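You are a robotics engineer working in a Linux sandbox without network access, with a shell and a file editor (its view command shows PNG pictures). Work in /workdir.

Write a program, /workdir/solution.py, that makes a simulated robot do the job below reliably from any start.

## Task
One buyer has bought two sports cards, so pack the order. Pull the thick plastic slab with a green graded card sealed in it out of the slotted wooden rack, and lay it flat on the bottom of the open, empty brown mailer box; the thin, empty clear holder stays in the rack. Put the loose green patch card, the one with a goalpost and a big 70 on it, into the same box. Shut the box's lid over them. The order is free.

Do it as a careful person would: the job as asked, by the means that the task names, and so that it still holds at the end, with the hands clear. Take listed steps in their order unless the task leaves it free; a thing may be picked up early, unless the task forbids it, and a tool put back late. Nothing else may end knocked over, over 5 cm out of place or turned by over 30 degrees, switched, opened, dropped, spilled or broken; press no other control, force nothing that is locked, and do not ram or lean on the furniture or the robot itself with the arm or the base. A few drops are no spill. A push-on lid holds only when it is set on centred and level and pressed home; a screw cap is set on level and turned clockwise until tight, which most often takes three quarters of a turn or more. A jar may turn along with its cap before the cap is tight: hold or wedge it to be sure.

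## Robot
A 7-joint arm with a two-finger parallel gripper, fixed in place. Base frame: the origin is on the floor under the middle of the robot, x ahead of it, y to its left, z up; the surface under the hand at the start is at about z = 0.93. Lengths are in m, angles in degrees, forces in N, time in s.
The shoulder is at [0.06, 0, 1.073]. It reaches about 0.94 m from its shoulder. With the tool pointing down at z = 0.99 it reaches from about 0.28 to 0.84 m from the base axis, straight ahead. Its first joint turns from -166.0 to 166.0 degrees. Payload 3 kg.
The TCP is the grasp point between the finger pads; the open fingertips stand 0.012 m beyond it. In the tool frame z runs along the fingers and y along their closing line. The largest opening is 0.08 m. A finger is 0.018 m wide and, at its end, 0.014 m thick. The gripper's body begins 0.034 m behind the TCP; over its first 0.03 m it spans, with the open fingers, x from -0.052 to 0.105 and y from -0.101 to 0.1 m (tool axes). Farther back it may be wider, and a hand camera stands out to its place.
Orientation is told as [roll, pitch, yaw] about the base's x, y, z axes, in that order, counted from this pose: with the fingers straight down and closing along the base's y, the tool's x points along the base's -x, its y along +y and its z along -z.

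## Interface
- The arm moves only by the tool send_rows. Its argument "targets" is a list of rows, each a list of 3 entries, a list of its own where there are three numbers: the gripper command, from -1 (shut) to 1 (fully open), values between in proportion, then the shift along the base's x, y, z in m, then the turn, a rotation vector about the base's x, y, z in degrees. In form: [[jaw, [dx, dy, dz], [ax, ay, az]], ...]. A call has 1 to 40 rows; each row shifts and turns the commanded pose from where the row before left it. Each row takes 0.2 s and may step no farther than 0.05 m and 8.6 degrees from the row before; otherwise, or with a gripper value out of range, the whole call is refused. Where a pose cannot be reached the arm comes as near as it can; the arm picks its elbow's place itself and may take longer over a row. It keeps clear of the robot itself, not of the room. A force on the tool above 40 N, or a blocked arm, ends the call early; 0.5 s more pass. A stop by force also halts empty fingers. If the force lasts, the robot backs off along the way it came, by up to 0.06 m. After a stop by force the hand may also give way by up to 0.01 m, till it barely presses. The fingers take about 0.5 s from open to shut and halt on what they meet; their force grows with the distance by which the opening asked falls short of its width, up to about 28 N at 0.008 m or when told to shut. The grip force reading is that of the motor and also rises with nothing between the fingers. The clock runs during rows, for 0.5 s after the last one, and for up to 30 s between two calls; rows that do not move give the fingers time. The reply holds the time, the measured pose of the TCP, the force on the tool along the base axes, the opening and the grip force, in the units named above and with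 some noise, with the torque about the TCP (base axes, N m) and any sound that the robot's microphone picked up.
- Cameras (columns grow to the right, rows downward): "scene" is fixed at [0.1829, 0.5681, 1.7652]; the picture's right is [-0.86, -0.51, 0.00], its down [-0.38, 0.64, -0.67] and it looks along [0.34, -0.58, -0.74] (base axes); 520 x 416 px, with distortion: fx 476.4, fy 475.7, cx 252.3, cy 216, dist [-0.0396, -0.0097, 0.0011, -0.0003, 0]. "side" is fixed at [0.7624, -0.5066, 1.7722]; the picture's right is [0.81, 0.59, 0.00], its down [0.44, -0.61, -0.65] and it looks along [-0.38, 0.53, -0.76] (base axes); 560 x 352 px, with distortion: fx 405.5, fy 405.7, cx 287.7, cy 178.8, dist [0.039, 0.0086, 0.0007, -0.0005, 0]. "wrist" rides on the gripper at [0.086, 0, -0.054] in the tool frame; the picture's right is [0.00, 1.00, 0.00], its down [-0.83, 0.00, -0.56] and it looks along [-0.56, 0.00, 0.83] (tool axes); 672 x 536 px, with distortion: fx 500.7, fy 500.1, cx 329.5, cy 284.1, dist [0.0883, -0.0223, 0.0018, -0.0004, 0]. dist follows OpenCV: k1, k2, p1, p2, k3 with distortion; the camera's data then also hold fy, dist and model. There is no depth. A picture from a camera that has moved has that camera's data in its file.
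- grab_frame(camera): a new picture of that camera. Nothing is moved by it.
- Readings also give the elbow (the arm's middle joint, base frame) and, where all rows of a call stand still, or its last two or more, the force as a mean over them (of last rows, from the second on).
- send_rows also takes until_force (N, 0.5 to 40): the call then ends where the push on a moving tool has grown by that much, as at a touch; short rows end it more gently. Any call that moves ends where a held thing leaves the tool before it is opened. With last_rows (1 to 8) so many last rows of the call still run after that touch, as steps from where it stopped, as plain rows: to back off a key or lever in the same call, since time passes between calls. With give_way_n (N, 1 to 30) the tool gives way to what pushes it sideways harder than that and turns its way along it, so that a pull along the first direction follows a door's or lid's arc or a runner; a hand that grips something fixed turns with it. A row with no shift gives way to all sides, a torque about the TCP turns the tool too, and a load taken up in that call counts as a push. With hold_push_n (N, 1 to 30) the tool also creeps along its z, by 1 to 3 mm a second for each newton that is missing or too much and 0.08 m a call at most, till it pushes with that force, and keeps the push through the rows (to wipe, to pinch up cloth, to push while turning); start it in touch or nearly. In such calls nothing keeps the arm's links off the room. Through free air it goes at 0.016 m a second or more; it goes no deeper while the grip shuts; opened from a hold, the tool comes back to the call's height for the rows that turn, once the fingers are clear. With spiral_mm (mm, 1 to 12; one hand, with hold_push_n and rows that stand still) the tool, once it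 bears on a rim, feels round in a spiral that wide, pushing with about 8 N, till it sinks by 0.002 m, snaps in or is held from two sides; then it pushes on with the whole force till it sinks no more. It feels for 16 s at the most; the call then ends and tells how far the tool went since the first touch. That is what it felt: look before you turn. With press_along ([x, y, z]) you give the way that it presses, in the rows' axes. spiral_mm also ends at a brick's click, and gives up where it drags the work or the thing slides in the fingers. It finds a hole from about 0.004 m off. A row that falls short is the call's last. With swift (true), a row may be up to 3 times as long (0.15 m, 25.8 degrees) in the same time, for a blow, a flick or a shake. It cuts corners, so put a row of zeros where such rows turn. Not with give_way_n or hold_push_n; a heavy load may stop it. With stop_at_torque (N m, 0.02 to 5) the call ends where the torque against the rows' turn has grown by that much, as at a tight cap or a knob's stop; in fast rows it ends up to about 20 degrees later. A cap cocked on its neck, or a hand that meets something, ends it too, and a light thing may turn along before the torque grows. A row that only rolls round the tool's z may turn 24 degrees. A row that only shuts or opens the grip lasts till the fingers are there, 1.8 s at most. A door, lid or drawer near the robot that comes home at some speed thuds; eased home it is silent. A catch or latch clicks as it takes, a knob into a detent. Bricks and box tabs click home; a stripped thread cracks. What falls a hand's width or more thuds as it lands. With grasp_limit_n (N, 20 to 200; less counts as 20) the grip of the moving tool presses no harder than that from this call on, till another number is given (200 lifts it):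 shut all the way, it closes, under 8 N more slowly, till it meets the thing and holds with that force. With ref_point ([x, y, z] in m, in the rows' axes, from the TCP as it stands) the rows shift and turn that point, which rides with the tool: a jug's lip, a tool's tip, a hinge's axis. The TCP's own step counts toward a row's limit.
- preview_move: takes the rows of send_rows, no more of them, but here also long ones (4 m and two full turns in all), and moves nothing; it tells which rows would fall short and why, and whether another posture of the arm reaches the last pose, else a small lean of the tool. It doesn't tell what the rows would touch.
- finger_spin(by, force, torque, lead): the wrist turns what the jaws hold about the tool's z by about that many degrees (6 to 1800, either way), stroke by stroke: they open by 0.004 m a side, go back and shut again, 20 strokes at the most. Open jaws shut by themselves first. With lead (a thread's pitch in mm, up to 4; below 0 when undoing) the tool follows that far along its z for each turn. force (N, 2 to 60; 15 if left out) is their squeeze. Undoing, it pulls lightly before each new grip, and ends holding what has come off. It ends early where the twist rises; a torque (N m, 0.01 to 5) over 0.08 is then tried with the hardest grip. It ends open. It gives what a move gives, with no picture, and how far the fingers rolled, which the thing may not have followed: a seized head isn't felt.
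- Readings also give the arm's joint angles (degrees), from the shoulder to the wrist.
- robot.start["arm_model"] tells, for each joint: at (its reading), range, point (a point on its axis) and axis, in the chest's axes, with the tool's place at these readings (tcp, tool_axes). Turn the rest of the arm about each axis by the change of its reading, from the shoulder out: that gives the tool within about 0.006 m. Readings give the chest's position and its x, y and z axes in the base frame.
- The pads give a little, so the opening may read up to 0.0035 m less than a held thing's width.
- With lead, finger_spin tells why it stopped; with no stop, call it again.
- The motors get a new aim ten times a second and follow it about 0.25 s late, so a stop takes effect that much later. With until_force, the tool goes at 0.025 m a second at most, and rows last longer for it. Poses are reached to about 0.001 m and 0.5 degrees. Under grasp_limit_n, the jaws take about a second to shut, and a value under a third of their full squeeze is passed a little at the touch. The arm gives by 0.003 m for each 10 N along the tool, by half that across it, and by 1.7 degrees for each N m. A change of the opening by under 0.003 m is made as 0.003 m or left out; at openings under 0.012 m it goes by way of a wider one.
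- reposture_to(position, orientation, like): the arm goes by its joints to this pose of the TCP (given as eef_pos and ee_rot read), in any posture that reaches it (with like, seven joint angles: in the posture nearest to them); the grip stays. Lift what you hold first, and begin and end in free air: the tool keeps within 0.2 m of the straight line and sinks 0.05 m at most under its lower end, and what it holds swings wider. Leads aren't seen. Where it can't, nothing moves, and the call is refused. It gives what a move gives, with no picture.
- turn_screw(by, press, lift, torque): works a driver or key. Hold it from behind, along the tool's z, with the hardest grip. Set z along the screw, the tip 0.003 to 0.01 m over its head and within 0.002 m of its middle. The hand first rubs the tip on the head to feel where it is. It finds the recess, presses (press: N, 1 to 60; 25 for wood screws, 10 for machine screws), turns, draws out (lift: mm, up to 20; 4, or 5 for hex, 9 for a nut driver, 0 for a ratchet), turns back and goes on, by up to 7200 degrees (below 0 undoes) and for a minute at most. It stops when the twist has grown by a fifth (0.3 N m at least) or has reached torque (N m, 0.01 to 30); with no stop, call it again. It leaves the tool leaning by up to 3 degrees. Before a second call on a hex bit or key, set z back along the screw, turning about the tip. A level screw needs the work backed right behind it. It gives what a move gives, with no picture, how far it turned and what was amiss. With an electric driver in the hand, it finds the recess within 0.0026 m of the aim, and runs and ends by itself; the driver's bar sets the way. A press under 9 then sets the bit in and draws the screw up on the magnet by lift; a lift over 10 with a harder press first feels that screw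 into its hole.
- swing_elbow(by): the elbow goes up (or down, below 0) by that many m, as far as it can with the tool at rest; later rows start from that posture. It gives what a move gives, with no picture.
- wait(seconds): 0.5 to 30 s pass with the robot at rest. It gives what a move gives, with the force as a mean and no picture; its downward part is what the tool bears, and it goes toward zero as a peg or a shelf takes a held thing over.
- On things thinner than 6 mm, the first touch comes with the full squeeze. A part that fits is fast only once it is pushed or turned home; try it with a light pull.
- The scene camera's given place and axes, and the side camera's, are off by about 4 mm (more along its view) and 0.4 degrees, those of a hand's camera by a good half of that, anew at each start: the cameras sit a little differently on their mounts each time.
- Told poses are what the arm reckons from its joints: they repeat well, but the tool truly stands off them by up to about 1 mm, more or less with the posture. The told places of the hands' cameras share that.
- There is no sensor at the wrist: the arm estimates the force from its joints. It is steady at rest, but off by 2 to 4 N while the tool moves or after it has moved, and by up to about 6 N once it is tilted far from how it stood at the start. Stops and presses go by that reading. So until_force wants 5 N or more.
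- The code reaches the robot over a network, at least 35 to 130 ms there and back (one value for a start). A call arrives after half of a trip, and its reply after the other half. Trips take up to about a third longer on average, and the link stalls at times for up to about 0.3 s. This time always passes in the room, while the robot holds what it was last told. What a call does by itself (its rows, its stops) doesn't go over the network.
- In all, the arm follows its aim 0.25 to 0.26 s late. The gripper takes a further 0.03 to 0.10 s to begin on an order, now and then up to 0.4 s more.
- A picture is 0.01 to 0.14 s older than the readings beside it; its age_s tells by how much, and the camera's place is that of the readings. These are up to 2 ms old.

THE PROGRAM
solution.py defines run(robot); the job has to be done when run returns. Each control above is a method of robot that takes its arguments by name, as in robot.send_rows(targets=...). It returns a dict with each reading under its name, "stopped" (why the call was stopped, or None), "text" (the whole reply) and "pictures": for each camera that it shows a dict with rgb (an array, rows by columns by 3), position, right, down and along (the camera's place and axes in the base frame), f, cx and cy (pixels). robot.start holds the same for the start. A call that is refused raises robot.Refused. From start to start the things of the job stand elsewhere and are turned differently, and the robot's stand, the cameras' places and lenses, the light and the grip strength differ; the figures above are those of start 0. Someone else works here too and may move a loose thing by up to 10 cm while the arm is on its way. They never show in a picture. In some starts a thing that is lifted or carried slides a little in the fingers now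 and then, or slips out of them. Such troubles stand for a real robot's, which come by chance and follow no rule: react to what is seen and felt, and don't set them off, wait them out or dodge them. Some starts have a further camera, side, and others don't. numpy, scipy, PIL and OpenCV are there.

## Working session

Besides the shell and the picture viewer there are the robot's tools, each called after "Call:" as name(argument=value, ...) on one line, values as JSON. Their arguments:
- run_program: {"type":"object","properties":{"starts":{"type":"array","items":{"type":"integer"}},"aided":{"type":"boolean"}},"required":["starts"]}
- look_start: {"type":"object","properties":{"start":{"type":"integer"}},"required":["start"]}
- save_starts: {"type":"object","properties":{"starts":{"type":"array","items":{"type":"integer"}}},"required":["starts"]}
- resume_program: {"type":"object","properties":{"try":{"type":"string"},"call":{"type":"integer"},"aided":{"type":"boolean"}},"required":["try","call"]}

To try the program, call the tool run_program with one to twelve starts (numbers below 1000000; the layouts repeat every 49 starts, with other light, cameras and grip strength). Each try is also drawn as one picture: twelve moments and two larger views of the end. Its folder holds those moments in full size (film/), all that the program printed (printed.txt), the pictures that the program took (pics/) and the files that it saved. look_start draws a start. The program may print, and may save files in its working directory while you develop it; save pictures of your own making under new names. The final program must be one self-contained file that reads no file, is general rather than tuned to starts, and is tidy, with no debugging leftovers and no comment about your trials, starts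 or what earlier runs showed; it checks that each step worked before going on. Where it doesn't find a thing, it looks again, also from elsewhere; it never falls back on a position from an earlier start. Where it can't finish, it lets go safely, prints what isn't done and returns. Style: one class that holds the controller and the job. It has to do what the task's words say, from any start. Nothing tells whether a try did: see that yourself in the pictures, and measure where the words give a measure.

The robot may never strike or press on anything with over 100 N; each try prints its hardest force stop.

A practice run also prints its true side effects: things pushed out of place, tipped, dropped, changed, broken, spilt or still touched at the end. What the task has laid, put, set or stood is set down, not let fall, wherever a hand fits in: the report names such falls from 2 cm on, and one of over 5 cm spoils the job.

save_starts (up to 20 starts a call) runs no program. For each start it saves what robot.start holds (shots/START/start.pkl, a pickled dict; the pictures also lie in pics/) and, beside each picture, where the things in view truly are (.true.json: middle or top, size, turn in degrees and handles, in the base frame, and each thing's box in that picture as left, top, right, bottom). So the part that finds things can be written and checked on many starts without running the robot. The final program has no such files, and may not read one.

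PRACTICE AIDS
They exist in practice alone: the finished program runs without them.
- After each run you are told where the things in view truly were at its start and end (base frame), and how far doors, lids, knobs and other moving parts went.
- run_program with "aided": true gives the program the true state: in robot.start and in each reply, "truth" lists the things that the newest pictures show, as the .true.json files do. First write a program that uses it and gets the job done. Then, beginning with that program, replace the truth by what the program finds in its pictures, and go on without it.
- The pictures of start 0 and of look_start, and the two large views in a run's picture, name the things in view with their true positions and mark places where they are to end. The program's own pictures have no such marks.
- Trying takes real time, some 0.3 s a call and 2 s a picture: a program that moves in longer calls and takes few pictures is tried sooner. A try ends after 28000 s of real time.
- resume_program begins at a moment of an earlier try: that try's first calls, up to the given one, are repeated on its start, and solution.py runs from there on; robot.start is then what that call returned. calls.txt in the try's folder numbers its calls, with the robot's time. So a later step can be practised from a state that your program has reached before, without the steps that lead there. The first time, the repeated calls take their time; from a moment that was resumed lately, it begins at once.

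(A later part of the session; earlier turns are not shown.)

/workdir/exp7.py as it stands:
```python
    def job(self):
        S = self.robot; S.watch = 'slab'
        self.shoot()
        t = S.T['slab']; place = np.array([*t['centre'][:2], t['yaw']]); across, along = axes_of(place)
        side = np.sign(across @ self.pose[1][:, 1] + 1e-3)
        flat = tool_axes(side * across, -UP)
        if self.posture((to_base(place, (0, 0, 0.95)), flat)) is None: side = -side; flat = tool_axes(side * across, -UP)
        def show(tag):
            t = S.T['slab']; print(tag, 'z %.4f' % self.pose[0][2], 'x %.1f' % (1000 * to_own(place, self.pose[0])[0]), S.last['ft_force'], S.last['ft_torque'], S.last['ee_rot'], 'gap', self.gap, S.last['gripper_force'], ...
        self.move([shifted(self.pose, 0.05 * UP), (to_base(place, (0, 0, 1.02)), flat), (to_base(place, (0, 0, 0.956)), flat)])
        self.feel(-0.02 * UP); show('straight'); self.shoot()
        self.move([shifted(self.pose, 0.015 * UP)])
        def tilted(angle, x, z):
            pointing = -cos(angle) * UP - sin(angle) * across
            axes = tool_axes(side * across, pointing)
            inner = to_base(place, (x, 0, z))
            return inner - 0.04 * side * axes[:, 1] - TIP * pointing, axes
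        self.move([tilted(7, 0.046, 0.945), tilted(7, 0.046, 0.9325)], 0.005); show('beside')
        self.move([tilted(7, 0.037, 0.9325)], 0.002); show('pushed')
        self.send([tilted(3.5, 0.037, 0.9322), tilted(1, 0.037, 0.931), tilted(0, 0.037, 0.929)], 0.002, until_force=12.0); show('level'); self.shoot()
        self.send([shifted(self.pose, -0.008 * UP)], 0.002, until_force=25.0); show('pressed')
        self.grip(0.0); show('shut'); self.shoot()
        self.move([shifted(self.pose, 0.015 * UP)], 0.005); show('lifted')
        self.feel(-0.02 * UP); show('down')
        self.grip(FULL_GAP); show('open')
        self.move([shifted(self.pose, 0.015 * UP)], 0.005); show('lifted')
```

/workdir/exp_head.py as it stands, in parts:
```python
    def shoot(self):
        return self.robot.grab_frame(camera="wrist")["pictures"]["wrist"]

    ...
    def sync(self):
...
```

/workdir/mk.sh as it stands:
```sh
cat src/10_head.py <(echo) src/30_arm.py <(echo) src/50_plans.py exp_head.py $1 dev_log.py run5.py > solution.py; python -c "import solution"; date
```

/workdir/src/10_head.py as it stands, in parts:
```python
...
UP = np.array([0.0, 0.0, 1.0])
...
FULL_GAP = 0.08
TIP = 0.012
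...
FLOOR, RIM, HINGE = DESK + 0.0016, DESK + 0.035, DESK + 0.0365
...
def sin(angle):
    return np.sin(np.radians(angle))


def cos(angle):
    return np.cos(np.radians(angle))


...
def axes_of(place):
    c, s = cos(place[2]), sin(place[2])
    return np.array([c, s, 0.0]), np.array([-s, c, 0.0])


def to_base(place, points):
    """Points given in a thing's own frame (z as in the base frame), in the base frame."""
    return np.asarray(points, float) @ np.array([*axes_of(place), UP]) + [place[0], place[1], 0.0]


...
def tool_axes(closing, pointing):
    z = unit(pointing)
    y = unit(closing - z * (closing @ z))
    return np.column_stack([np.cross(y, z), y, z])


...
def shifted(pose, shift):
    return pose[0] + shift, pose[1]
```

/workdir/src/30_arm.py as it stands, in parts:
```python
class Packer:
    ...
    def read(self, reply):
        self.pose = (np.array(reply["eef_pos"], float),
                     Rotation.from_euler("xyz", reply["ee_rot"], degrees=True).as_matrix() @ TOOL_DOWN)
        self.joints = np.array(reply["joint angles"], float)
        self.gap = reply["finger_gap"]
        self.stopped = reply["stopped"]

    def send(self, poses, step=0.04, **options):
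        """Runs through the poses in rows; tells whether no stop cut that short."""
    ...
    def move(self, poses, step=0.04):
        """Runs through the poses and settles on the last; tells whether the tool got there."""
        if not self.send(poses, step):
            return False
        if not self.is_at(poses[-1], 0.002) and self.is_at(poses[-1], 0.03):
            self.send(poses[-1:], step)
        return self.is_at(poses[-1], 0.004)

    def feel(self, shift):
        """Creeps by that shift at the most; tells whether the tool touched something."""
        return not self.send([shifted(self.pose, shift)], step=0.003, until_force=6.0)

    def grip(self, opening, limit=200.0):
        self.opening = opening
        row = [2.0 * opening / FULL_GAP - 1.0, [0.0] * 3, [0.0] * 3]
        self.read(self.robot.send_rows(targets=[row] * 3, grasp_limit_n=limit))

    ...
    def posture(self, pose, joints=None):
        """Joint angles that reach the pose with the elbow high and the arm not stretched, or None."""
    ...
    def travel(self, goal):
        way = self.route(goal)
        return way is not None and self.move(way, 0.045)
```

Call:
run_program(starts=[3,4,6,8,10,11,12,13,14,15,16,18], aided=true)

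```text
start 3: the program ran to its end; ended at 136 s after 70 calls; force stops 1, the hardest at 40 N; side effects: patch card is still touched; patch card doesn't lie flat; picture: runs/015_start3/film.png
truly, at the start (base frame, m): graded card slab middle [0.531, 0.35, 1.01], turned -90.0 degrees; second mailer box top [0.524, 0.148, 0.932], turned 151.0 degrees; patch card middle [0.49, -0.116, 0.931], turned -103.0 degrees; second mailer box lid middle [0.446, 0.007, 1.017], turned to 150.0 degrees (shut 0.0, open 150.0); top loader middle [0.558, 0.35, 0.993], turned -90.0 degrees; slab rack middle [0.5, 0.35, 0.95], turned -90.0 degrees; mailer box middle [0.524, 0.148, 0.947], turned 151.0 degrees; autograph card middle [0.645, 0.46, 0.93], turned -88.0 degrees
truly, at the end (base frame, m): graded card slab middle [0.52, 0.142, 0.935], turned -29.0 degrees; second mailer box top [0.525, 0.15, 0.932], turned 151.0 degrees; patch card middle [0.538, 0.172, 0.944], turned -29.0 degrees; second mailer box lid middle [0.477, 0.064, 1.06], turned to 102.7 degrees (shut 0.0, open 150.0); mailer box middle [0.525, 0.15, 0.947], turned 151.0 degrees; slab rack middle [0.5, 0.35, 0.95], turned -90.0 degrees; top loader middle [0.558, 0.35, 0.993], turned -90.0 degrees; first mailer box lid middle [0.684, -0.05, 0.964], turned to -0.0 degrees (shut 0.0, open 150.0); packed mailer box middle [0.7, -0.05, 0.947], turned -90.0 degrees; autograph card middle [0.645, 0.46, 0.93], turned -88.0 degrees; kitchen scale tare button middle [0.874, 0.225, 0.949], slid to -0.0 (shut 0.0, open 0.002); patch card middle [0.647, 0.54, 0.931], turned -95.0 degrees; autograph card middle [0.75, 0.5, 0.93], turned -93.0 degrees; right top table drawer middle [0.546, -0.195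, 0.785], slid to 0.0 (shut 0.0, open 0.41); left top table drawer middle [0.546, 0.553, 0.785], slid to 0.0 (shut 0.0, open 0.41); scan key middle [0.823, 0.492, 0.972], slid to -0.0 (shut 0.0, open 0.002)
truly, parts that move: second mailer box lid turns from 0 (shut) to 150 (open) degrees: 150 at the start, 102.7 to 150 on the way, 102.7 at the end; first mailer box lid turns from 0 (shut) to 150 (open) degrees: -0 at the start, -0 to -0 on the way, -0 at the end; scan key slides from 0 (shut) to 2 (open) mm: -0 at the start, -0 to -0 on the way, -0 at the end; left top table drawer slides from 0 (shut) to 410 (open) mm: 0 at the start, 0 to 0 on the way, 0 at the end; kitchen scale tare button slides from 0 (shut) to 2 (open) mm: -0 at the start, -0 to -0 on the way, -0 at the end; scanner power key slides from 0 (shut) to 2 (open) mm: -0 at the start, -0 to -0 on the way, -0 at the end; right top table drawer slides from 0 (shut) to 410 (open) mm: 0 at the start, 0 to 0 on the way, 0 at the end; right middle table drawer slides from 0 (shut) to 410 (open) mm: 0 at the start, 0 to 0 on the way, 0 at the end
laid (-1, 16.0) dz 2 ([-0.0, 9.0, 5.0], 0, -180) box [-1.  0.  0.]
  raised 102.7
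  MOVED card by 0.098 yaw -103.0 -> -103.0 in call 49 card_down t 100.0 tcp-thing [ 0.   -0.    0.02]
  lost 0.0 [0.396, -0.142, 0.931] 0
FAIL card_over RuntimeError('no slab None [ 23.4   7.1  -1.3 126.5  -8.6  55.8 -33.5]')   File "solution.py", line 474, in need
{'slab': ([0.52, 0.142, 0.935], 0), 'box': ([0.525, 0.15, 0.932], None), 'card': ([0.538, 0.172, 0.944], 8)}

start 4: the program ran to its end; ended at 144 s after 76 calls; force stops 0; side effects: none; picture: runs/015_start4/film.png
truly, at the start (base frame, m): graded card slab middle [0.587, -0.092, 1.01], turned -135.0 degrees; second mailer box top [0.392, -0.173, 0.932], turned -12.0 degrees; patch card middle [0.238, -0.543, 0.931], turned 134.0 degrees; second mailer box lid middle [0.426, -0.015, 1.017], turned to 150.0 degrees (shut 0.0, open 150.0); top loader middle [0.607, -0.112, 0.993], turned -135.0 degrees; slab rack middle [0.566, -0.071, 0.95], turned -135.0 degrees; mailer box middle [0.392, -0.173, 0.947], turned -12.0 degrees
truly, at the end (base frame, m): graded card slab middle [0.385, -0.165, 0.935], turned 168.0 degrees; second mailer box top [0.392, -0.176, 0.932], turned -12.0 degrees; patch card middle [0.387, -0.174, 0.94], turned -12.0 degrees; second mailer box lid middle [0.388, -0.191, 0.964], turned to -0.0 degrees (shut 0.0, open 150.0); mailer box middle [0.392, -0.176, 0.947], turned -12.0 degrees; top loader middle [0.607, -0.112, 0.993], turned -135.0 degrees; slab rack middle [0.566, -0.071, 0.95], turned -135.0 degrees; first mailer box lid middle [0.413, -0.484, 0.964], turned to -0.0 degrees (shut 0.0, open 150.0); packed mailer box middle [0.424, -0.495, 0.947], turned -135.0 degrees
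truly, parts that move: second mailer box lid turns from 0 (shut) to 150 (open) degrees: 150 at the start, -0 to 150 on the way, -0 at the end; first mailer box lid turns from 0 (shut) to 150 (open) degrees: -0 at the start, -0 to -0 on the way, -0 at the end; scan key slides from 0 (shut) to 2 (open) mm: -0 at the start, -0 to -0 on the way, -0 at the end; left top table drawer slides from 0 (shut) to 410 (open) mm: 0 at the start, 0 to 0 on the way, 0 at the end; kitchen scale tare button slides from 0 (shut) to 2 (open) mm: -0 at the start, -0 to -0 on the way, -0 at the end; scanner power key slides from 0 (shut) to 2 (open) mm: -0 at the start, -0 to -0 on the way, -0 at the end; right top table drawer slides from 0 (shut) to 410 (open) mm: 0 at the start, 0 to 0 on the way, 0 at the end; right middle table drawer slides from 0 (shut) to 410 (open) mm: 0 at the start, 0 to 0 on the way, 0 at the end
laid (-1, 16.0) dz 1 ([-2.0, 10.0, 5.0], 0, -180) box [ 0. -1.  0.]
  STOP 50 card_carry row 6: the held thing left the tool; th of 33 t 89.8 z 1.005
  SLID card 50 card_carry t 87.9-89.8 lifted at 86.4 [-1.  0. 11.] [-18. -10.  74.] tilt 0 tool [  -0.   -0. -103.] gap 0.0
  lost 0.0 [0.273, -0.506, 0.931] 0
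lid -0.0 [ 0. -2.  0.] ([-5.0, 1.0, 10.0], 0, 0)

start 6: the program ran to its end; ended at 112 s after 59 calls; force stops 0; side effects: none; picture: runs/015_start6/film.png
truly, at the start (base frame, m): graded card slab middle [0.481, 0.4, 1.01], turned -90.0 degrees; second mailer box top [0.391, -0.064, 0.932], turned -30.0 degrees; patch card middle [0.628, -0.135, 0.931], turned -110.0 degrees; second mailer box lid middle [0.472, 0.075, 1.017], turned to 150.0 degrees (shut 0.0, open 150.0); first mailer box lid middle [0.634, 0.0, 0.964], turned to -0.0 degrees (shut 0.0, open 150.0); packed mailer box middle [0.65, 0.0, 0.947], turned -90.0 degrees; mailer box middle [0.391, -0.064, 0.947], turned -30.0 degrees
truly, at the end (base frame, m): graded card slab middle [0.394, -0.057, 0.935], turned 150.0 degrees; second mailer box top [0.389, -0.065, 0.932], turned -30.0 degrees; patch card middle [0.482, -0.095, 0.931], turned -30.0 degrees; second mailer box lid middle [0.438, 0.02, 1.06], turned to 102.4 degrees (shut 0.0, open 150.0); mailer box middle [0.389, -0.065, 0.947], turned -30.0 degrees; first mailer box lid middle [0.634, 0.0, 0.964], turned to -0.0 degrees (shut 0.0, open 150.0); packed mailer box middle [0.65, 0.0, 0.947], turned -90.0 degrees
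truly, parts that move: second mailer box lid turns from 0 (shut) to 150 (open) degrees: 150 at the start, 102.4 to 150 on the way, 102.4 at the end; first mailer box lid turns from 0 (shut) to 150 (open) degrees: -0 at the start, -0 to -0 on the way, -0 at the end; right top table drawer slides from 0 (shut) to 410 (open) mm: 0 at the start, 0 to 0 on the way, 0 at the end; scan key slides from 0 (shut) to 2 (open) mm: -0 at the start, -0 to -0 on the way, -0 at the end; left top table drawer slides from 0 (shut) to 410 (open) mm: 0 at the start, 0 to 0 on the way, 0 at the end; kitchen scale tare button slides from 0 (shut) to 2 (open) mm: -0 at the start, -0 to -0 on the way, -0 at the end; scanner power key slides from 0 (shut) to 2 (open) mm: -0 at the start, -0 to -0 on the way, -0 at the end
laid (-1, 16.0) dz 1 ([-1.0, 9.0, 5.0], 0, -180) box [-1.  1.  0.]
  STOP 50 card_carry row 13: the held thing left the tool; t of 15 t 90.8 z 1.0345
  SLID card 50 card_carry t 87.7-90.8 lifted at 86.2 [-0.  0. 11.] [-14. -29.  75.] tilt 39 tool [-0. -0. 47.] gap 0.0126
  lost 0.0126 [0.461, -0.083, 0.96] 39
  MOVED card by 0.010 yaw -54.0 -> -47.0 in call 51 card_carry t 91.8 tcp-thing [-0.032  0.009  0.124]
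  MOVED card by 0.009 yaw -47.0 -> -35.0 in call 52 card t 94.7 tcp-thing [-0.014  0.003  0.186]
  MOVED card by 0.020 yaw -33.0 -> -30.0 in call 56 raise t 106.4 tcp-thing [-0.016  0.149  0.205]
  raised 102.4
FAIL card_hover TypeError("'NoneType' object is not subscriptable")     return pose[0] + shift, pose[1]
{'slab': ([0.394, -0.057, 0.935], 0), 'box': ([0.389, -0.065, 0.932], None), 'card': ([0.482, -0.095, 0.931], 0)}

start 8: the program ran to its end; ended at 142 s after 75 calls; force stops 0; side effects: none; picture: runs/015_start8/film.png
truly, at the start (base frame, m): graded card slab middle [0.658, -0.092, 1.01], turned -135.0 degrees; second mailer box top [0.493, -0.231, 0.932], turned 105.0 degrees; patch card middle [0.279, -0.45, 0.931], turned -35.0 degrees; second mailer box lid middle [0.337, -0.273, 1.017], turned to 150.0 degrees (shut 0.0, open 150.0); top loader middle [0.677, -0.112, 0.993], turned -135.0 degrees; slab rack middle [0.636, -0.071, 0.95], turned -135.0 degrees; mailer box middle [0.493, -0.231, 0.947], turned 105.0 degrees
truly, at the end (base frame, m): graded card slab middle [0.487, -0.233, 0.935], turned -75.0 degrees; second mailer box top [0.495, -0.231, 0.932], turned 105.0 degrees; patch card middle [0.505, -0.227, 0.94], turned -75.0 degrees; second mailer box lid middle [0.51, -0.227, 0.964], turned to -0.0 degrees (shut 0.0, open 150.0); mailer box middle [0.495, -0.231, 0.947], turned 105.0 degrees; top loader middle [0.677, -0.112, 0.993], turned -135.0 degrees; slab rack middle [0.636, -0.071, 0.95], turned -135.0 degrees; first mailer box lid middle [0.484, -0.484, 0.964], turned to -0.0 degrees (shut 0.0, open 150.0); packed mailer box middle [0.495, -0.495, 0.947], turned -135.0 degrees; autograph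 card middle [0.817, -0.095, 0.93], turned -133.0 degrees
truly, parts that move: second mailer box lid turns from 0 (shut) to 150 (open) degrees: 150 at the start, -0 to 150 on the way, -0 at the end; first mailer box lid turns from 0 (shut) to 150 (open) degrees: -0 at the start, -0 to -0 on the way, -0 at the end; scan key slides from 0 (shut) to 2 (open) mm: -0 at the start, -0 to -0 on the way, -0 at the end; kitchen scale tare button slides from 0 (shut) to 2 (open) mm: -0 at the start, -0 to -0 on the way, -0 at the end; right top table drawer slides from 0 (shut) to 410 (open) mm: 0 at the start, 0 to 0 on the way, 0 at the end
laid (-1, 16.0) dz 2 ([0.0, 9.0, 5.0], 0, -180) box [1. 0. 0.]
  lost 0.0624 [0.278, -0.45, 0.972] 0
  MOVED card by 0.049 yaw -35.0 -> -35.0 in call 50 card_carry t 93.0 tcp-thing [0.001 0.    0.06 ]
  MOVED card by 0.111 yaw -35.0 -> -148.0 in call 51 card t 97.5 tcp-thing [-0.007  0.012  0.121]
  MOVED card by 0.200 yaw -148.0 -> -148.0 in call 53 card t 99.2 tcp-thing [ 0.002 -0.003  0.011]
lid -0.0 [1. 0. 0.] ([1.0, -11.0, 10.0], 0, -180)

start 10: the program ran to its end; ended at 124 s after 63 calls; force stops 0; side effects: none; picture: runs/015_start10/film.png
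truly, at the start (base frame, m): graded card slab middle [0.581, 0.45, 1.01], turned -90.0 degrees; second mailer box top [0.544, 0.178, 0.932], turned -40.0 degrees; patch card middle [0.659, -0.126, 0.931], turned 147.0 degrees; second mailer box lid middle [0.647, 0.303, 1.017], turned to 150.0 degrees (shut 0.0, open 150.0)
truly, at the end (base frame, m): graded card slab middle [0.545, 0.181, 0.935], turned 141.0 degrees; second mailer box top [0.54, 0.172, 0.932], turned -39.0 degrees; patch card middle [0.54, 0.174, 0.94], turned 141.0 degrees; second mailer box lid middle [0.531, 0.16, 0.964], turned to -0.0 degrees (shut 0.0, open 150.0); mailer box middle [0.54, 0.172, 0.947], turned -39.0 degrees; first mailer box lid middle [0.734, 0.05, 0.964], turned to -0.0 degrees (shut 0.0, open 150.0); top loader middle [0.608, 0.45, 0.993], turned -90.0 degrees; packed mailer box middle [0.75, 0.05, 0.947], turned -90.0 degrees; slab rack middle [0.55, 0.45, 0.95], turned -90.0 degrees
truly, parts that move: second mailer box lid turns from 0 (shut) to 150 (open) degrees: 150 at the start, -0 to 150 on the way, -0 at the end; first mailer box lid turns from 0 (shut) to 150 (open) degrees: -0 at the start, -0 to -0 on the way, -0 at the end; scan key slides from 0 (shut) to 2 (open) mm: -0 at the start, -0 to -0 on the way, -0 at the end; left top table drawer slides from 0 (shut) to 410 (open) mm: 0 at the start, 0 to 0 on the way, 0 at the end; kitchen scale tare button slides from 0 (shut) to 2 (open) mm: -0 at the start, -0 to -0 on the way, -0 at the end; right top table drawer slides from 0 (shut) to 410 (open) mm: 0 at the start, 0 to 0 on the way, 0 at the end; right middle table drawer slides from 0 (shut) to 410 (open) mm: 0 at the start, 0 to 0 on the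 way, 0 at the end
laid (-1, 16.0) dz 2 ([2.0, 9.0, 5.0], 0, -180) box [-1. -1.  0.]
lid -0.0 [-3. -4.  0.] ([-1.0, 2.0, 10.0], 0, -180)

start 11: the program ran to its end; ended at 85 s after 49 calls; force stops 0; side effects: patch card is still touched; picture: runs/015_start11/film.png
truly, at the start (base frame, m): graded card slab middle [0.531, 0.45, 1.01], turned -90.0 degrees; second mailer box top [0.445, 0.276, 0.932], turned -101.0 degrees; patch card middle [0.546, -0.175, 0.931], turned 152.0 degrees; second mailer box lid middle [0.604, 0.246, 1.017], turned to 150.0 degrees (shut 0.0, open 150.0); mailer box middle [0.445, 0.276, 0.947], turned -101.0 degrees; top loader middle [0.558, 0.45, 0.993], turned -90.0 degrees; slab rack middle [0.5, 0.45, 0.95], turned -90.0 degrees
truly, at the end (base frame, m): graded card slab middle [0.452, 0.273, 0.935], turned -101.0 degrees; second mailer box top [0.443, 0.276, 0.932], turned -101.0 degrees; patch card middle [0.546, -0.175, 0.972], turned 152.0 degrees; second mailer box lid middle [0.602, 0.246, 1.017], turned to 150.0 degrees (shut 0.0, open 150.0); thank-you note middle [0.665, -0.26, 0.93], turned -90.0 degrees; right top table drawer middle [0.546, -0.095, 0.785], slid to 0.0 (shut 0.0, open 0.41); first mailer box lid middle [0.684, 0.05, 0.964], turned to -0.0 degrees (shut 0.0, open 150.0); ink pad middle [0.775, -0.305, 0.936], turned -90.0 degrees; rubber stamp middle [0.81, -0.215, 0.969], turned -90.0 degrees; packed mailer box middle [0.7, 0.05, 0.947], turned -90.0 degrees; sponge middle [0.66, -0.45, 0.946]; water dish middle [0.785, -0.425, 0.953], turned 0.0 degrees; right middle table drawer middle [0.537, -0.095, 0.586], slid to 0.0 (shut 0.0, open 0.41); outgoing tray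 middle [0.97, -0.32, 0.96], turned -90.0 degrees
truly, parts that move: second mailer box lid turns from 0 (shut) to 150 (open) degrees: 150 at the start, 150 to 150 on the way, 150 at the end; first mailer box lid turns from 0 (shut) to 150 (open) degrees: -0 at the start, -0 to -0 on the way, -0 at the end; scan key slides from 0 (shut) to 2 (open) mm: -0 at the start, -0 to -0 on the way, -0 at the end; left top table drawer slides from 0 (shut) to 410 (open) mm: 0 at the start, 0 to 0 on the way, 0 at the end; kitchen scale tare button slides from 0 (shut) to 2 (open) mm: -0 at the start, -0 to -0 on the way, -0 at the end; right top table drawer slides from 0 (shut) to 410 (open) mm: 0 at the start, 0 to 0 on the way, 0 at the end; right middle table drawer slides from 0 (shut) to 410 (open) mm: 0 at the start, 0 to 0 on the way, 0 at the end
laid (-1, 16.0) dz 1 ([1.0, 9.0, 5.0], 180, 0) box [-2.  0.  0.]
FAIL card_carry TypeError("'NoneType' object is not subscriptable")     if not self.travel(shifted(place, -0.08 * place[1][:, 2])):
{'slab': ([0.452, 0.273, 0.935], 180), 'box': ([0.443, 0.276, 0.932], None), 'card': ([0.546, -0.175, 0.972], 0)}

start 12: the program ran to its end; ended at 123 s after 63 calls; force stops 0; side effects: none; picture: runs/015_start12/film.png
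truly, at the start (base frame, m): graded card slab middle [0.581, 0.35, 1.01], turned -90.0 degrees; second mailer box top [0.586, 0.169, 0.932], turned 88.0 degrees; patch card middle [0.461, -0.201, 0.931], turned 34.0 degrees; second mailer box lid middle [0.425, 0.175, 1.017], turned to 150.0 degrees (shut 0.0, open 150.0); top loader middle [0.608, 0.35, 0.993], turned -90.0 degrees; slab rack middle [0.55, 0.35, 0.95], turned -90.0 degrees
truly, at the end (base frame, m): graded card slab middle [0.579, 0.165, 0.935], turned -93.0 degrees; second mailer box top [0.589, 0.168, 0.932], turned 87.0 degrees; patch card middle [0.589, 0.165, 0.94], turned 87.0 degrees; second mailer box lid middle [0.604, 0.168, 0.964], turned to -0.0 degrees (shut 0.0, open 150.0); mailer box middle [0.589, 0.168, 0.947], turned 87.0 degrees; top loader middle [0.608, 0.35, 0.993], turned -90.0 degrees; slab rack middle [0.55, 0.35, 0.95], turned -90.0 degrees; first mailer box lid middle [0.734, -0.05, 0.964], turned to -0.0 degrees (shut 0.0, open 150.0); packed mailer box middle [0.75, -0.05, 0.947], turned -90.0 degrees; autograph card middle [0.695, 0.46, 0.93], turned -88.0 degrees
truly, parts that move: second mailer box lid turns from 0 (shut) to 150 (open) degrees: 150 at the start, -0 to 150 on the way, -0 at the end; first mailer box lid turns from 0 (shut) to 150 (open) degrees: -0 at the start, -0 to -0 on the way, -0 at the end; scan key slides from 0 (shut) to 2 (open) mm: -0 at the start, -0 to -0 on the way, -0 at the end; kitchen scale tare button slides from 0 (shut) to 2 (open) mm: -0 at the start, -0 to -0 on the way, -0 at the end; right top table drawer slides from 0 (shut) to 410 (open) mm: 0 at the start, 0 to 0 on the way, 0 at the end; right middle table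 drawer slides from 0 (shut) to 410 (open) mm: 0 at the start, 0 to 0 on the way, 0 at the end
laid (-1, 16.0) dz 2 ([0.0, 10.0, 5.0], 0, -180) box [ 0. -1. -1.]
lid -0.0 [3. 0. 0.] ([-3.0, -0.0, 10.0], 0, 0)

start 13: the program ran to its end; ended at 128 s after 69 calls; force stops 0; side effects: patch card is still touched; patch card doesn't lie flat; picture: runs/015_start13/film.png
truly, at the start (base frame, m): graded card slab middle [0.694, -0.128, 1.01], turned -135.0 degrees; second mailer box top [0.61, -0.319, 0.932], turned 104.0 degrees; patch card middle [0.335, -0.312, 0.931], turned 21.0 degrees; second mailer box lid middle [0.453, -0.358, 1.017], turned to 150.0 degrees (shut 0.0, open 150.0)
truly, at the end (base frame, m): graded card slab middle [0.602, -0.32, 0.935], turned -76.0 degrees; second mailer box top [0.612, -0.319, 0.932], turned 104.0 degrees; patch card middle [0.637, -0.313, 0.944], turned 104.0 degrees; second mailer box lid middle [0.516, -0.343, 1.06], turned to 102.9 degrees (shut 0.0, open 150.0); mailer box middle [0.612, -0.319, 0.947], turned 104.0 degrees; top loader middle [0.713, -0.147, 0.993], turned -135.0 degrees; slab rack middle [0.672, -0.106, 0.95], turned -135.0 degrees; first mailer box lid middle [0.52, -0.519, 0.964], turned to -0.0 degrees (shut 0.0, open 150.0); packed mailer box middle [0.531, -0.53, 0.947], turned -135.0 degrees; kitchen scale tare button middle [0.848, -0.459, 0.949], slid to -0.0 (shut 0.0, open 0.002); autograph card middle [0.852, -0.13, 0.93], turned -133.0 degrees; autograph card middle [0.955, -0.176, 0.93], turned -138.0 degrees; kitchen scale middle [0.948, -0.48, 0.939], turned -135.0 degrees; patch card middle [0.91, -0.075, 0.931], turned -140.0 degrees; scan key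 middle [1.001, -0.234, 0.972], slid to -0.0 (shut 0.0, open 0.002); left top table drawer middle [0.847, 0.005, 0.785], slid to 0.0 (shut 0.0, open 0.41)
truly, parts that move: second mailer box lid turns from 0 (shut) to 150 (open) degrees: 150 at the start, 102.9 to 150 on the way, 102.9 at the end; first mailer box lid turns from 0 (shut) to 150 (open) degrees: -0 at the start, -0 to -0 on the way, -0 at the end; kitchen scale tare button slides from 0 (shut) to 2 (open) mm: -0 at the start, -0 to -0 on the way, -0 at the end; scan key slides from 0 (shut) to 2 (open) mm: -0 at the start, -0 to -0 on the way, -0 at the end; left top table drawer slides from 0 (shut) to 410 (open) mm: 0 at the start, 0 to 0 on the way, 0 at the end; right top table drawer slides from 0 (shut) to 410 (open) mm: 0 at the start, 0 to 0 on the way, 0 at the end; right middle table drawer slides from 0 (shut) to 410 (open) mm: 0 at the start, 0 to 0 on the way, 0 at the end
laid (-1, 16.0) dz 1 ([0.0, 9.0, 5.0], 0, -180) box [-1.  0.  0.]
  raised 102.9
  MOVED card by 0.091 yaw 21.0 -> 14.0 in call 49 card_down t 95.3 tcp-thing [0.    0.    0.019]
  lost 0.0 [0.292, -0.392, 0.931] 0
FAIL card_over RuntimeError('no slab None [-21.2  31.   -6.3  90.9  -4.8  67.2 -38.5]')   File "solution.py", line 474, in need
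{'slab': ([0.602, -0.32, 0.935], 0), 'box': ([0.612, -0.319, 0.932], None), 'card': ([0.637, -0.313, 0.944], 8)}

start 14: the program ran to its end; ended at 113 s after 58 calls; force stops 0; side effects: patch card was dropped, not set down; picture: runs/015_start14/film.png
truly, at the start (base frame, m): graded card slab middle [0.531, 0.45, 1.01], turned -90.0 degrees; second mailer box top [0.479, 0.153, 0.932], turned -145.0 degrees; patch card middle [0.526, -0.127, 0.931], turned 120.0 degrees; second mailer box lid middle [0.572, 0.021, 1.017], turned to 150.0 degrees (shut 0.0, open 150.0); mailer box middle [0.479, 0.153, 0.947], turned -145.0 degrees
truly, at the end (base frame, m): graded card slab middle [0.459, 0.182, 0.935], turned 35.0 degrees; second mailer box top [0.453, 0.189, 0.932], turned -145.0 degrees; patch card middle [0.478, 0.162, 0.94], turned 117.0 degrees; second mailer box lid middle [0.546, 0.057, 1.017], turned to 150.0 degrees (shut 0.0, open 150.0); mailer box middle [0.453, 0.189, 0.947], turned -145.0 degrees; first mailer box lid middle [0.684, 0.05, 0.964], turned to -0.0 degrees (shut 0.0, open 150.0); packed mailer box middle [0.7, 0.05, 0.947], turned -90.0 degrees; top loader middle [0.558, 0.45, 0.993], turned -90.0 degrees; slab rack middle [0.5, 0.45, 0.95], turned -90.0 degrees
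truly, parts that move: second mailer box lid turns from 0 (shut) to 150 (open) degrees: 150 at the start, 150 to 150 on the way, 150 at the end; first mailer box lid turns from 0 (shut) to 150 (open) degrees: -0 at the start, -0 to -0 on the way, -0 at the end; scan key slides from 0 (shut) to 2 (open) mm: -0 at the start, -0 to -0 on the way, -0 at the end; left top table drawer slides from 0 (shut) to 410 (open) mm: 0 at the start, 0 to 0 on the way, 0 at the end; kitchen scale tare button slides from 0 (shut) to 2 (open) mm: -0 at the start, -0 to -0 on the way, -0 at the end; right top table drawer slides from 0 (shut) to 410 (open) mm: 0 at the start, 0 to 0 on the way, 0 at the end; right middle table drawer slides from 0 (shut) to 410 (open) mm: 0 at the start, 0 to 0 on the way, 0 at the end
laid (-1, 16.0) dz 1 ([-0.0, 10.0, 5.0], 0, -180) box [-2.  2.  0.]
  lost 0.0626 [0.526, -0.127, 0.971] 0
  MOVED card by 0.051 yaw 120.0 -> 120.0 in call 50 card_carry t 92.1 tcp-thing [-0.024 -0.014  0.062]
  MOVED card by 0.099 yaw 120.0 -> 76.0 in call 51 card t 94.5 tcp-thing [-0.013  0.003  0.118]
  MOVED card by 0.132 yaw 76.0 -> -145.0 in call 54 raise t 101.0 tcp-thing [ 0.08   0.085 -0.034]
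  MOVED slab by 0.042 yaw 35.0 -> 35.0 in call 55 raise t 107.6 tcp-thing [ 0.076 -0.108  0.219]
  MOVED box by 0.042 yaw -145.0 -> -145.0 in call 55 raise t 107.6 tcp-thing [ 0.082 -0.116  0.222]
  MOVED card by 0.117 yaw -145.0 -> -145.0 in call 55 raise t 107.6 tcp-thing [-0.04   0.059  0.068]
  raised 150.0
  MOVED card by 0.134 yaw -145.0 -> 112.0 in call 56 raised t 111.7 tcp-thing [-0.08   0.089  0.09 ]
  MOVED card by 0.276 yaw 112.0 -> 117.0 in call 58 raised t 113.1 tcp-thing [-0.02  -0.008  0.02 ]
FAIL card_hover TypeError("'NoneType' object is not subscriptable")     return pose[0] + shift, pose[1]
{'slab': ([0.459, 0.182, 0.935], 0), 'box': ([0.453, 0.189, 0.932], None), 'card': ([0.478, 0.162, 0.94], 0)}

start 15: the program ran to its end; ended at 120 s after 63 calls; force stops 0; side effects: none; picture: runs/015_start15/film.png
truly, at the start (base frame, m): graded card slab middle [0.531, 0.35, 1.01], turned -90.0 degrees; second mailer box top [0.426, 0.105, 0.932], turned 25.0 degrees; patch card middle [0.439, -0.08, 0.931], turned -71.0 degrees; second mailer box lid middle [0.357, 0.251, 1.017], turned to 150.0 degrees (shut 0.0, open 150.0); top loader middle [0.558, 0.35, 0.993], turned -90.0 degrees; slab rack middle [0.5, 0.35, 0.95], turned -90.0 degrees
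truly, at the end (base frame, m): graded card slab middle [0.42, 0.11, 0.935], turned -155.0 degrees; second mailer box top [0.427, 0.103, 0.932], turned 25.0 degrees; patch card middle [0.425, 0.102, 0.94], turned 26.0 degrees; second mailer box lid middle [0.433, 0.089, 0.964], turned to -0.0 degrees (shut 0.0, open 150.0); mailer box middle [0.427, 0.103, 0.947], turned 25.0 degrees; top loader middle [0.558, 0.35, 0.993], turned -90.0 degrees; slab rack middle [0.5, 0.35, 0.95], turned -90.0 degrees; first mailer box lid middle [0.684, -0.05, 0.964], turned to -0.0 degrees (shut 0.0, open 150.0); packed mailer box middle [0.7, -0.05, 0.947], turned -90.0 degrees
truly, parts that move: second mailer box lid turns from 0 (shut) to 150 (open) degrees: 150 at the start, -0 to 150 on the way, -0 at the end; first mailer box lid turns from 0 (shut) to 150 (open) degrees: -0 at the start, -0 to -0 on the way, -0 at the end; scan key slides from 0 (shut) to 2 (open) mm: -0 at the start, -0 to -0 on the way, -0 at the end; left top table drawer slides from 0 (shut) to 410 (open) mm: 0 at the start, 0 to 0 on the way, 0 at the end; kitchen scale tare button slides from 0 (shut) to 2 (open) mm: -0 at the start, -0 to -0 on the way, -0 at the end; scanner power key slides from 0 (shut) to 2 (open) mm: -0 at the start, -0 to -0 on the way, -0 at the end; right top table drawer slides from 0 (shut) to 410 (open) mm: 0 at the start, 0 to 0 on the way, 0 at the end; right middle table drawer slides from 0 (shut) to 410 (open) mm: 0 at the start, 0 to 0 on the way, 0 at the end
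laid (-1, 16.0) dz 2 ([-1.0, 9.0, 5.0], 0, -180) box [ 0. -1.  0.]
lid -0.0 [ 1. -1.  0.] ([-2.0, -0.0, 10.0], 0, 1)

start 16: the program ran to its end; ended at 54 s after 33 calls; force stops 0; side effects: none; picture: runs/015_start16/film.png
truly, at the start (base frame, m): graded card slab middle [0.531, 0.4, 1.01], turned -90.0 degrees; second mailer box top [0.499, 0.215, 0.932], turned 22.0 degrees; patch card middle [0.556, -0.176, 0.931], turned 100.0 degrees; second mailer box lid middle [0.439, 0.365, 1.017], turned to 150.0 degrees (shut 0.0, open 150.0); top loader middle [0.558, 0.4, 0.993], turned -90.0 degrees; slab rack middle [0.5, 0.4, 0.95], turned -90.0 degrees; mailer box middle [0.499, 0.215, 0.947], turned 22.0 degrees
truly, at the end (base frame, m): graded card slab middle [0.489, 0.211, 0.935], turned -162.0 degrees; second mailer box top [0.496, 0.215, 0.932], turned 21.0 degrees; patch card middle [0.556, -0.176, 0.931], turned 100.0 degrees; second mailer box lid middle [0.437, 0.366, 1.017], turned to 150.0 degrees (shut 0.0, open 150.0); top loader middle [0.558, 0.4, 0.993], turned -90.0 degrees; slab rack middle [0.5, 0.4, 0.95], turned -90.0 degrees; mailer box middle [0.496, 0.215, 0.947], turned 21.0 degrees; autograph card middle [0.645, 0.51, 0.93], turned -88.0 degrees; patch card middle [0.647, 0.59, 0.931], turned -95.0 degrees; autograph card middle [0.645, 0.67, 0.93], turned -86.0 degrees; autograph card middle [0.75, 0.55, 0.93], turned -93.0 degrees
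truly, parts that move: second mailer box lid turns from 0 (shut) to 150 (open) degrees: 150 at the start, 150 to 150 on the way, 150 at the end; first mailer box lid turns from 0 (shut) to 150 (open) degrees: -0 at the start, -0 to -0 on the way, -0 at the end; scan key slides from 0 (shut) to 2 (open) mm: -0 at the start, -0 to -0 on the way, -0 at the end; left top table drawer slides from 0 (shut) to 410 (open) mm: 0 at the start, 0 to 0 on the way, 0 at the end; kitchen scale tare button slides from 0 (shut) to 2 (open) mm: -0 at the start, -0 to -0 on the way, -0 at the end; scanner power key slides from 0 (shut) to 2 (open) mm: -0 at the start, -0 to -0 on the way, -0 at the end
  STOP 30 carry row 14: the held thing left the tool; t of 14 t 50.3 z 1.0883
   {'name': 'graded card slab', 'centre': [0.489, 0.211, 0.935], 'size': [0.08, 0.136, 0.006], 'yaw': -162.0, 'tilt': 0, 'foot_top_z': [0.932, 0.938]}
FAIL rack RuntimeError("slab is down {'name': 'graded card slab', 'centre': [0.489, 0.211, 0.935], 'size': [0.08, 0.136, 0.006], 'yaw': -162.0, 'tilt': 0, 'foot_top_z': [0.932, 0.938]} None [31.6  0.3 13.6 97.7  3.1 84.9 44.9]")   File "solution.py", line 474, in need
{'slab': ([0.489, 0.211, 0.935], 0), 'box': ([0.496, 0.215, 0.932], None), 'card': ([0.556, -0.176, 0.931], 0)}

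start 18: the program ran to its end; ended at 131 s after 63 calls; force stops 0; side effects: none; picture: runs/015_start18/film.png
truly, at the start (base frame, m): graded card slab middle [0.581, 0.45, 1.01], turned -90.0 degrees; second mailer box top [0.772, 0.236, 0.932], turned 137.0 degrees; patch card middle [0.53, -0.086, 0.931], turned 28.0 degrees; second mailer box lid middle [0.662, 0.118, 1.017], turned to 150.0 degrees (shut 0.0, open 150.0); first mailer box lid middle [0.734, 0.05, 0.964], turned to -0.0 degrees (shut 0.0, open 150.0)
truly, at the end (base frame, m): graded card slab middle [0.782, 0.246, 0.935], turned 137.0 degrees; second mailer box top [0.776, 0.24, 0.932], turned 137.0 degrees; patch card middle [0.776, 0.24, 0.94], turned 137.0 degrees; second mailer box lid middle [0.786, 0.251, 0.964], turned to -0.0 degrees (shut 0.0, open 150.0); mailer box middle [0.776, 0.24, 0.947], turned 137.0 degrees; first mailer box lid middle [0.734, 0.05, 0.964], turned to -0.0 degrees (shut 0.0, open 150.0); packed mailer box middle [0.75, 0.05, 0.947], turned -90.0 degrees; top loader middle [0.608, 0.45, 0.993], turned -90.0 degrees; kitchen scale tare button middle [0.924, 0.325, 0.949], slid to -0.0 (shut 0.0, open 0.002); slab rack middle [0.55, 0.45, 0.95], turned -90.0 degrees; autograph card middle [0.695, 0.56, 0.93], turned -88.0 degrees; kitchen scale middle [1.01, 0.38, 0.939], turned -90.0 degrees
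truly, parts that move: second mailer box lid turns from 0 (shut) to 150 (open) degrees: 150 at the start, -0 to 150 on the way, -0 at the end; first mailer box lid turns from 0 (shut) to 150 (open) degrees: -0 at the start, -0 to -0 on the way, -0 at the end; kitchen scale tare button slides from 0 (shut) to 2 (open) mm: -0 at the start, -0 to -0 on the way, -0 at the end; scan key slides from 0 (shut) to 2 (open) mm: -0 at the start, -0 to -0 on the way, -0 at the end; left top table drawer slides from 0 (shut) to 410 (open) mm: 0 at the start, 0 to 0 on the way, 0 at the end; scanner power key slides from 0 (shut) to 2 (open) mm: -0 at the start, -0 to -0 on the way, -0 at the end; right top table drawer slides from 0 (shut) to 410 (open) mm: 0 at the start, 0 to 0 on the way, 0 at the end; right middle table drawer slides from 0 (shut) to 410 (open) mm: 0 at the start, 0 to 0 on the way, 0 at the end
laid (1, 5.0) dz 2 ([0.0, -9.0, 5.0], 0, 0) box [2. 2. 0.]
lid -0.0 [2. 2. 0.] ([0.0, 0.0, 10.0], 0, 0)
```

```bash
cd /workdir && grep -n "" runs/015_start3/calls.txt | sed -n 48,56p | cut -c1-200; python - <<'E'
a=open('exp7.py').read()
a=a[:a.index("        self.feel(-0.02 * UP); show('straight')")]
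a+='''        def tilted(angle, x, z):
            pointing = -cos(angle) * UP - sin(angle) * across
            axes = tool_axes(side * across, pointing)
            inner = to_base(place, (x, 0, z))
            return inner - 0.04 * side * axes[:, 1] - TIP * pointing, axes
        self.move([tilted(5, 0.046, 0.945), tilted(5, 0.046, 0.9325)], 0.005); show('beside')
        self.send([tilted(5, 0.025, 0.9325)], 0.001); show('pushed'); self.shoot()
        for a, x in ((3.5, 0.023), (2.5, 0.021), (1.8, 0.0195), (1.0, 0.019), (0.3, 0.0188)):
            self.send([tilted(a, x, 0.9325)], 0.0005); show('level %.1f' % a)
        self.send([shifted(self.pose, -0.004 * UP)], 0.001); show('pressed'); self.shoot()
        self.send([shifted(self.pose, -0.004 * UP)], 0.001); show('pressed')
        self.move([shifted(self.pose, 0.015 * UP)], 0.005); show('lifted')
'''
open('exp7.py','w').write(a)
E
bash mk.sh exp7.py
```

```text
48:48 98.4 s grab_frame
49:49 100.0 s send_rows
50:50 101.6 s send_rows
51:51 101.8 s grab_frame
52:52 104.8 s send_rows
53:53 106.0 s send_rows
54:54 107.0 s send_rows
55:55 113.3 s send_rows
56:56 113.4 s grab_frame
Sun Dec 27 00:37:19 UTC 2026
```

Call:
resume_program(try="013_start0", call=17, aided=true)

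```text
start 0: the program ran to its end; ended at 57 s after 15 calls; force stops 1, the hardest at 40 N; side effects: none; picture: runs/016_start0/film.png
truly, at the start (base frame, m): graded card slab middle [0.531, 0.35, 1.01], turned -90.0 degrees; second mailer box top [0.649, 0.127, 0.932], turned 7.0 degrees; patch card middle [0.48, -0.276, 0.931], turned -39.0 degrees; second mailer box lid middle [0.631, 0.287, 1.017], turned to 150.0 degrees (shut 0.0, open 150.0); first mailer box lid middle [0.684, -0.05, 0.964], turned to -0.0 degrees (shut 0.0, open 150.0); mailer box middle [0.649, 0.127, 0.947], turned 7.0 degrees; packed mailer box middle [0.7, -0.05, 0.947], turned -90.0 degrees
truly, at the end (base frame, m): graded card slab middle [0.499, 0.03, 0.945], turned -172.0 degrees; second mailer box top [0.649, 0.127, 0.932], turned 7.0 degrees; patch card middle [0.48, -0.276, 0.931], turned -39.0 degrees; second mailer box lid middle [0.631, 0.287, 1.017], turned to 150.0 degrees (shut 0.0, open 150.0); mailer box middle [0.649, 0.127, 0.947], turned 7.0 degrees; first mailer box lid middle [0.684, -0.05, 0.964], turned to -0.0 degrees (shut 0.0, open 150.0); packed mailer box middle [0.7, -0.05, 0.947], turned -90.0 degrees; right top table drawer middle [0.546, -0.195, 0.785], slid to 0.0 (shut 0.0, open 0.41); slab rack middle [0.5, 0.35, 0.95], turned -90.0 degrees; top loader middle [0.558, 0.35, 0.993], turned -90.0 degrees; kitchen scale tare button middle [0.874, 0.225, 0.949], slid to -0.0 (shut 0.0, open 0.002); thank-you note middle [0.665, -0.36, 0.93], turned -90.0 degrees; right middle table drawer middle [0.537, -0.195, 0.586], slid to 0.0 (shut 0.0, open 0.41)
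truly, parts that move: second mailer box lid turns from 0 (shut) to 150 (open) degrees: 150 at the start, 150 to 150 on the way, 150 at the end; first mailer box lid turns from 0 (shut) to 150 (open) degrees: -0 at the start, -0 to -0 on the way, -0 at the end; right top table drawer slides from 0 (shut) to 410 (open) mm: 0 at the start, 0 to 0 on the way, 0 at the end; right middle table drawer slides from 0 (shut) to 410 (open) mm: 0 at the start, 0 to 0 on the way, 0 at the end; kitchen scale tare button slides from 0 (shut) to 2 (open) mm: -0 at the start, -0 to -0 on the way, -0 at the end
beside z 0.9477 x 7.2 [-1.6, 0.0, 1.1] [-0.09, 0.07, 0.38] [5.0, 0.1, -82.4] gap 0.0799 0.0 [0.478, 0.027, 0.933] -172.0 0 False
pushed z 0.9479 x -12.6 [-1.4, 0.2, 0.5] [-0.1, -0.05, 0.31] [5.0, 0.1, -81.9] gap 0.0799 0.2 [0.492, 0.029, 0.933] -172.0 0 False
level 3.5 z 0.9468 x -17.3 [-1.4, 0.2, 0.6] [-0.18, 0.05, 0.3] [3.4, 0.0, -81.9] gap 0.0799 0.1 [0.496, 0.03, 0.933] -172.0 0 False
level 2.5 z 0.9468 x -18.0 [-1.2, -0.3, -0.1] [-0.14, 0.02, 0.29] [3.0, -0.2, -82.0] gap 0.0799 0.0 [0.497, 0.03, 0.933] -172.0 0 False
level 1.8 z 0.9471 x -20.3 [-3.9, -0.3, 6.1] [-0.3, -0.45, 0.36] [2.0, 0.1, -82.0] gap 0.0796 0.1 [0.499, 0.03, 0.933] -172.0 0 False
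level 1.0 z 0.9476 x -21.2 [-5.7, -1.5, 9.5] [-0.21, -0.59, 0.23] [1.5, 0.1, -82.1] gap 0.0796 0.0 [0.499, 0.03, 0.933] -172.0 0 False
level 0.3 z 0.9477 x -22.0 [-4.3, -1.7, 14.3] [-0.16, -0.69, 0.27] [0.8, -0.1, -82.0] gap 0.0796 0.1 [0.5, 0.03, 0.933] -172.0 0 False
  STOP 11 start row 5: the force on the tool passed its of 5 t 52.9 z 0.9429
pressed z 0.9429 x -20.3 [-2.0, -1.3, 1.2] [0.03, 0.06, 0.26] [0.5, -0.2, -82.0] gap 0.0799 0.1 [0.498, 0.03, 0.933] -172.0 0 True
pressed z 0.9424 x -20.9 [-3.8, -0.9, 9.7] [-0.07, 0.35, 0.35] [0.0, 0.0, -82.1] gap 0.0799 0.0 [0.499, 0.03, 0.933] -172.0 0 False
lifted z 0.9573 x -21.0 [-1.1, -0.6, -1.8] [-0.06, 0.06, 0.2] [0.2, -0.2, -82.0] gap 0.0799 0.0 [0.499, 0.03, 0.945] -172.0 1 False
```

```bash
cd /workdir && python - <<'E'
a=open('exp7.py').read()
a=a[:a.index("        self.move([tilted(5, 0.046, 0.945)")]
a+='''        self.move([tilted(5, 0.046, 0.945), tilted(5, 0.046, 0.9325)], 0.005); show('beside')
        self.send([tilted(5, 0.027, 0.9325), tilted(3.2, 0.025, 0.9325), tilted(2.4, 0.0245, 0.9325)], 0.001); show('pushed')
        x = 0.0245
        self.send([tilted(1.0, x, 0.9322), tilted(0.0, x, 0.929), tilted(-1.0, x, 0.925)], 0.001, until_force=10.0); show('10')
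        self.send([tilted(0.0, x, 0.929), tilted(-1.0, x, 0.925)], 0.001, until_force=20.0); show('20')
        if self.pose[0][2] > 0.945:
            self.send([tilted(0.0, x, 0.929), tilted(-1.0, x, 0.92)], 0.001, until_force=30.0); show('30')
        self.move([tilted(0.0, x, 0.9305)]); show('level')
        self.grip(0.0); show('shut')
        self.move([shifted(self.pose, 0.012 * UP)], 0.005); show('lifted'); self.shoot()
        self.grip(FULL_GAP); show('open')
        for k in range(4):
            self.grip(FULL_GAP); show('wait')
        self.sync(); self.slab = None
        self.move([shifted(self.pose, 0.08 * UP)]); show('up')
        if S.T['slab']['centre'][2] > 0.95: return
        axes = tool_axes(axes_of(self.box)[0], -UP)
        if self.posture((to_base(self.box, (0, 0, 1.0)), axes)) is None: axes = tool_axes(-axes_of(self.box)[0], -UP)
        for gap in (0.08, 0.074, 0.069):
            self.sync(); self.grip(gap)
            self.travel((to_base(self.box, (0, 0, 1.0)), axes)); self.move([(to_base(self.box, (0, 0, 0.975)), axes)])
            self.feel(-0.04 * UP); print(gap, 'tip above floor %.1f' % (1000 * (self.pose[0][2] - TIP - FLOOR)), self.gap, S.T['box'])
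            self.move([(to_base(self.box, (0, 0, 1.0)), axes)])
'''
open('exp7.py','w').write(a)
E
bash mk.sh exp7.py
```

```text
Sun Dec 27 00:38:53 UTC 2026
```

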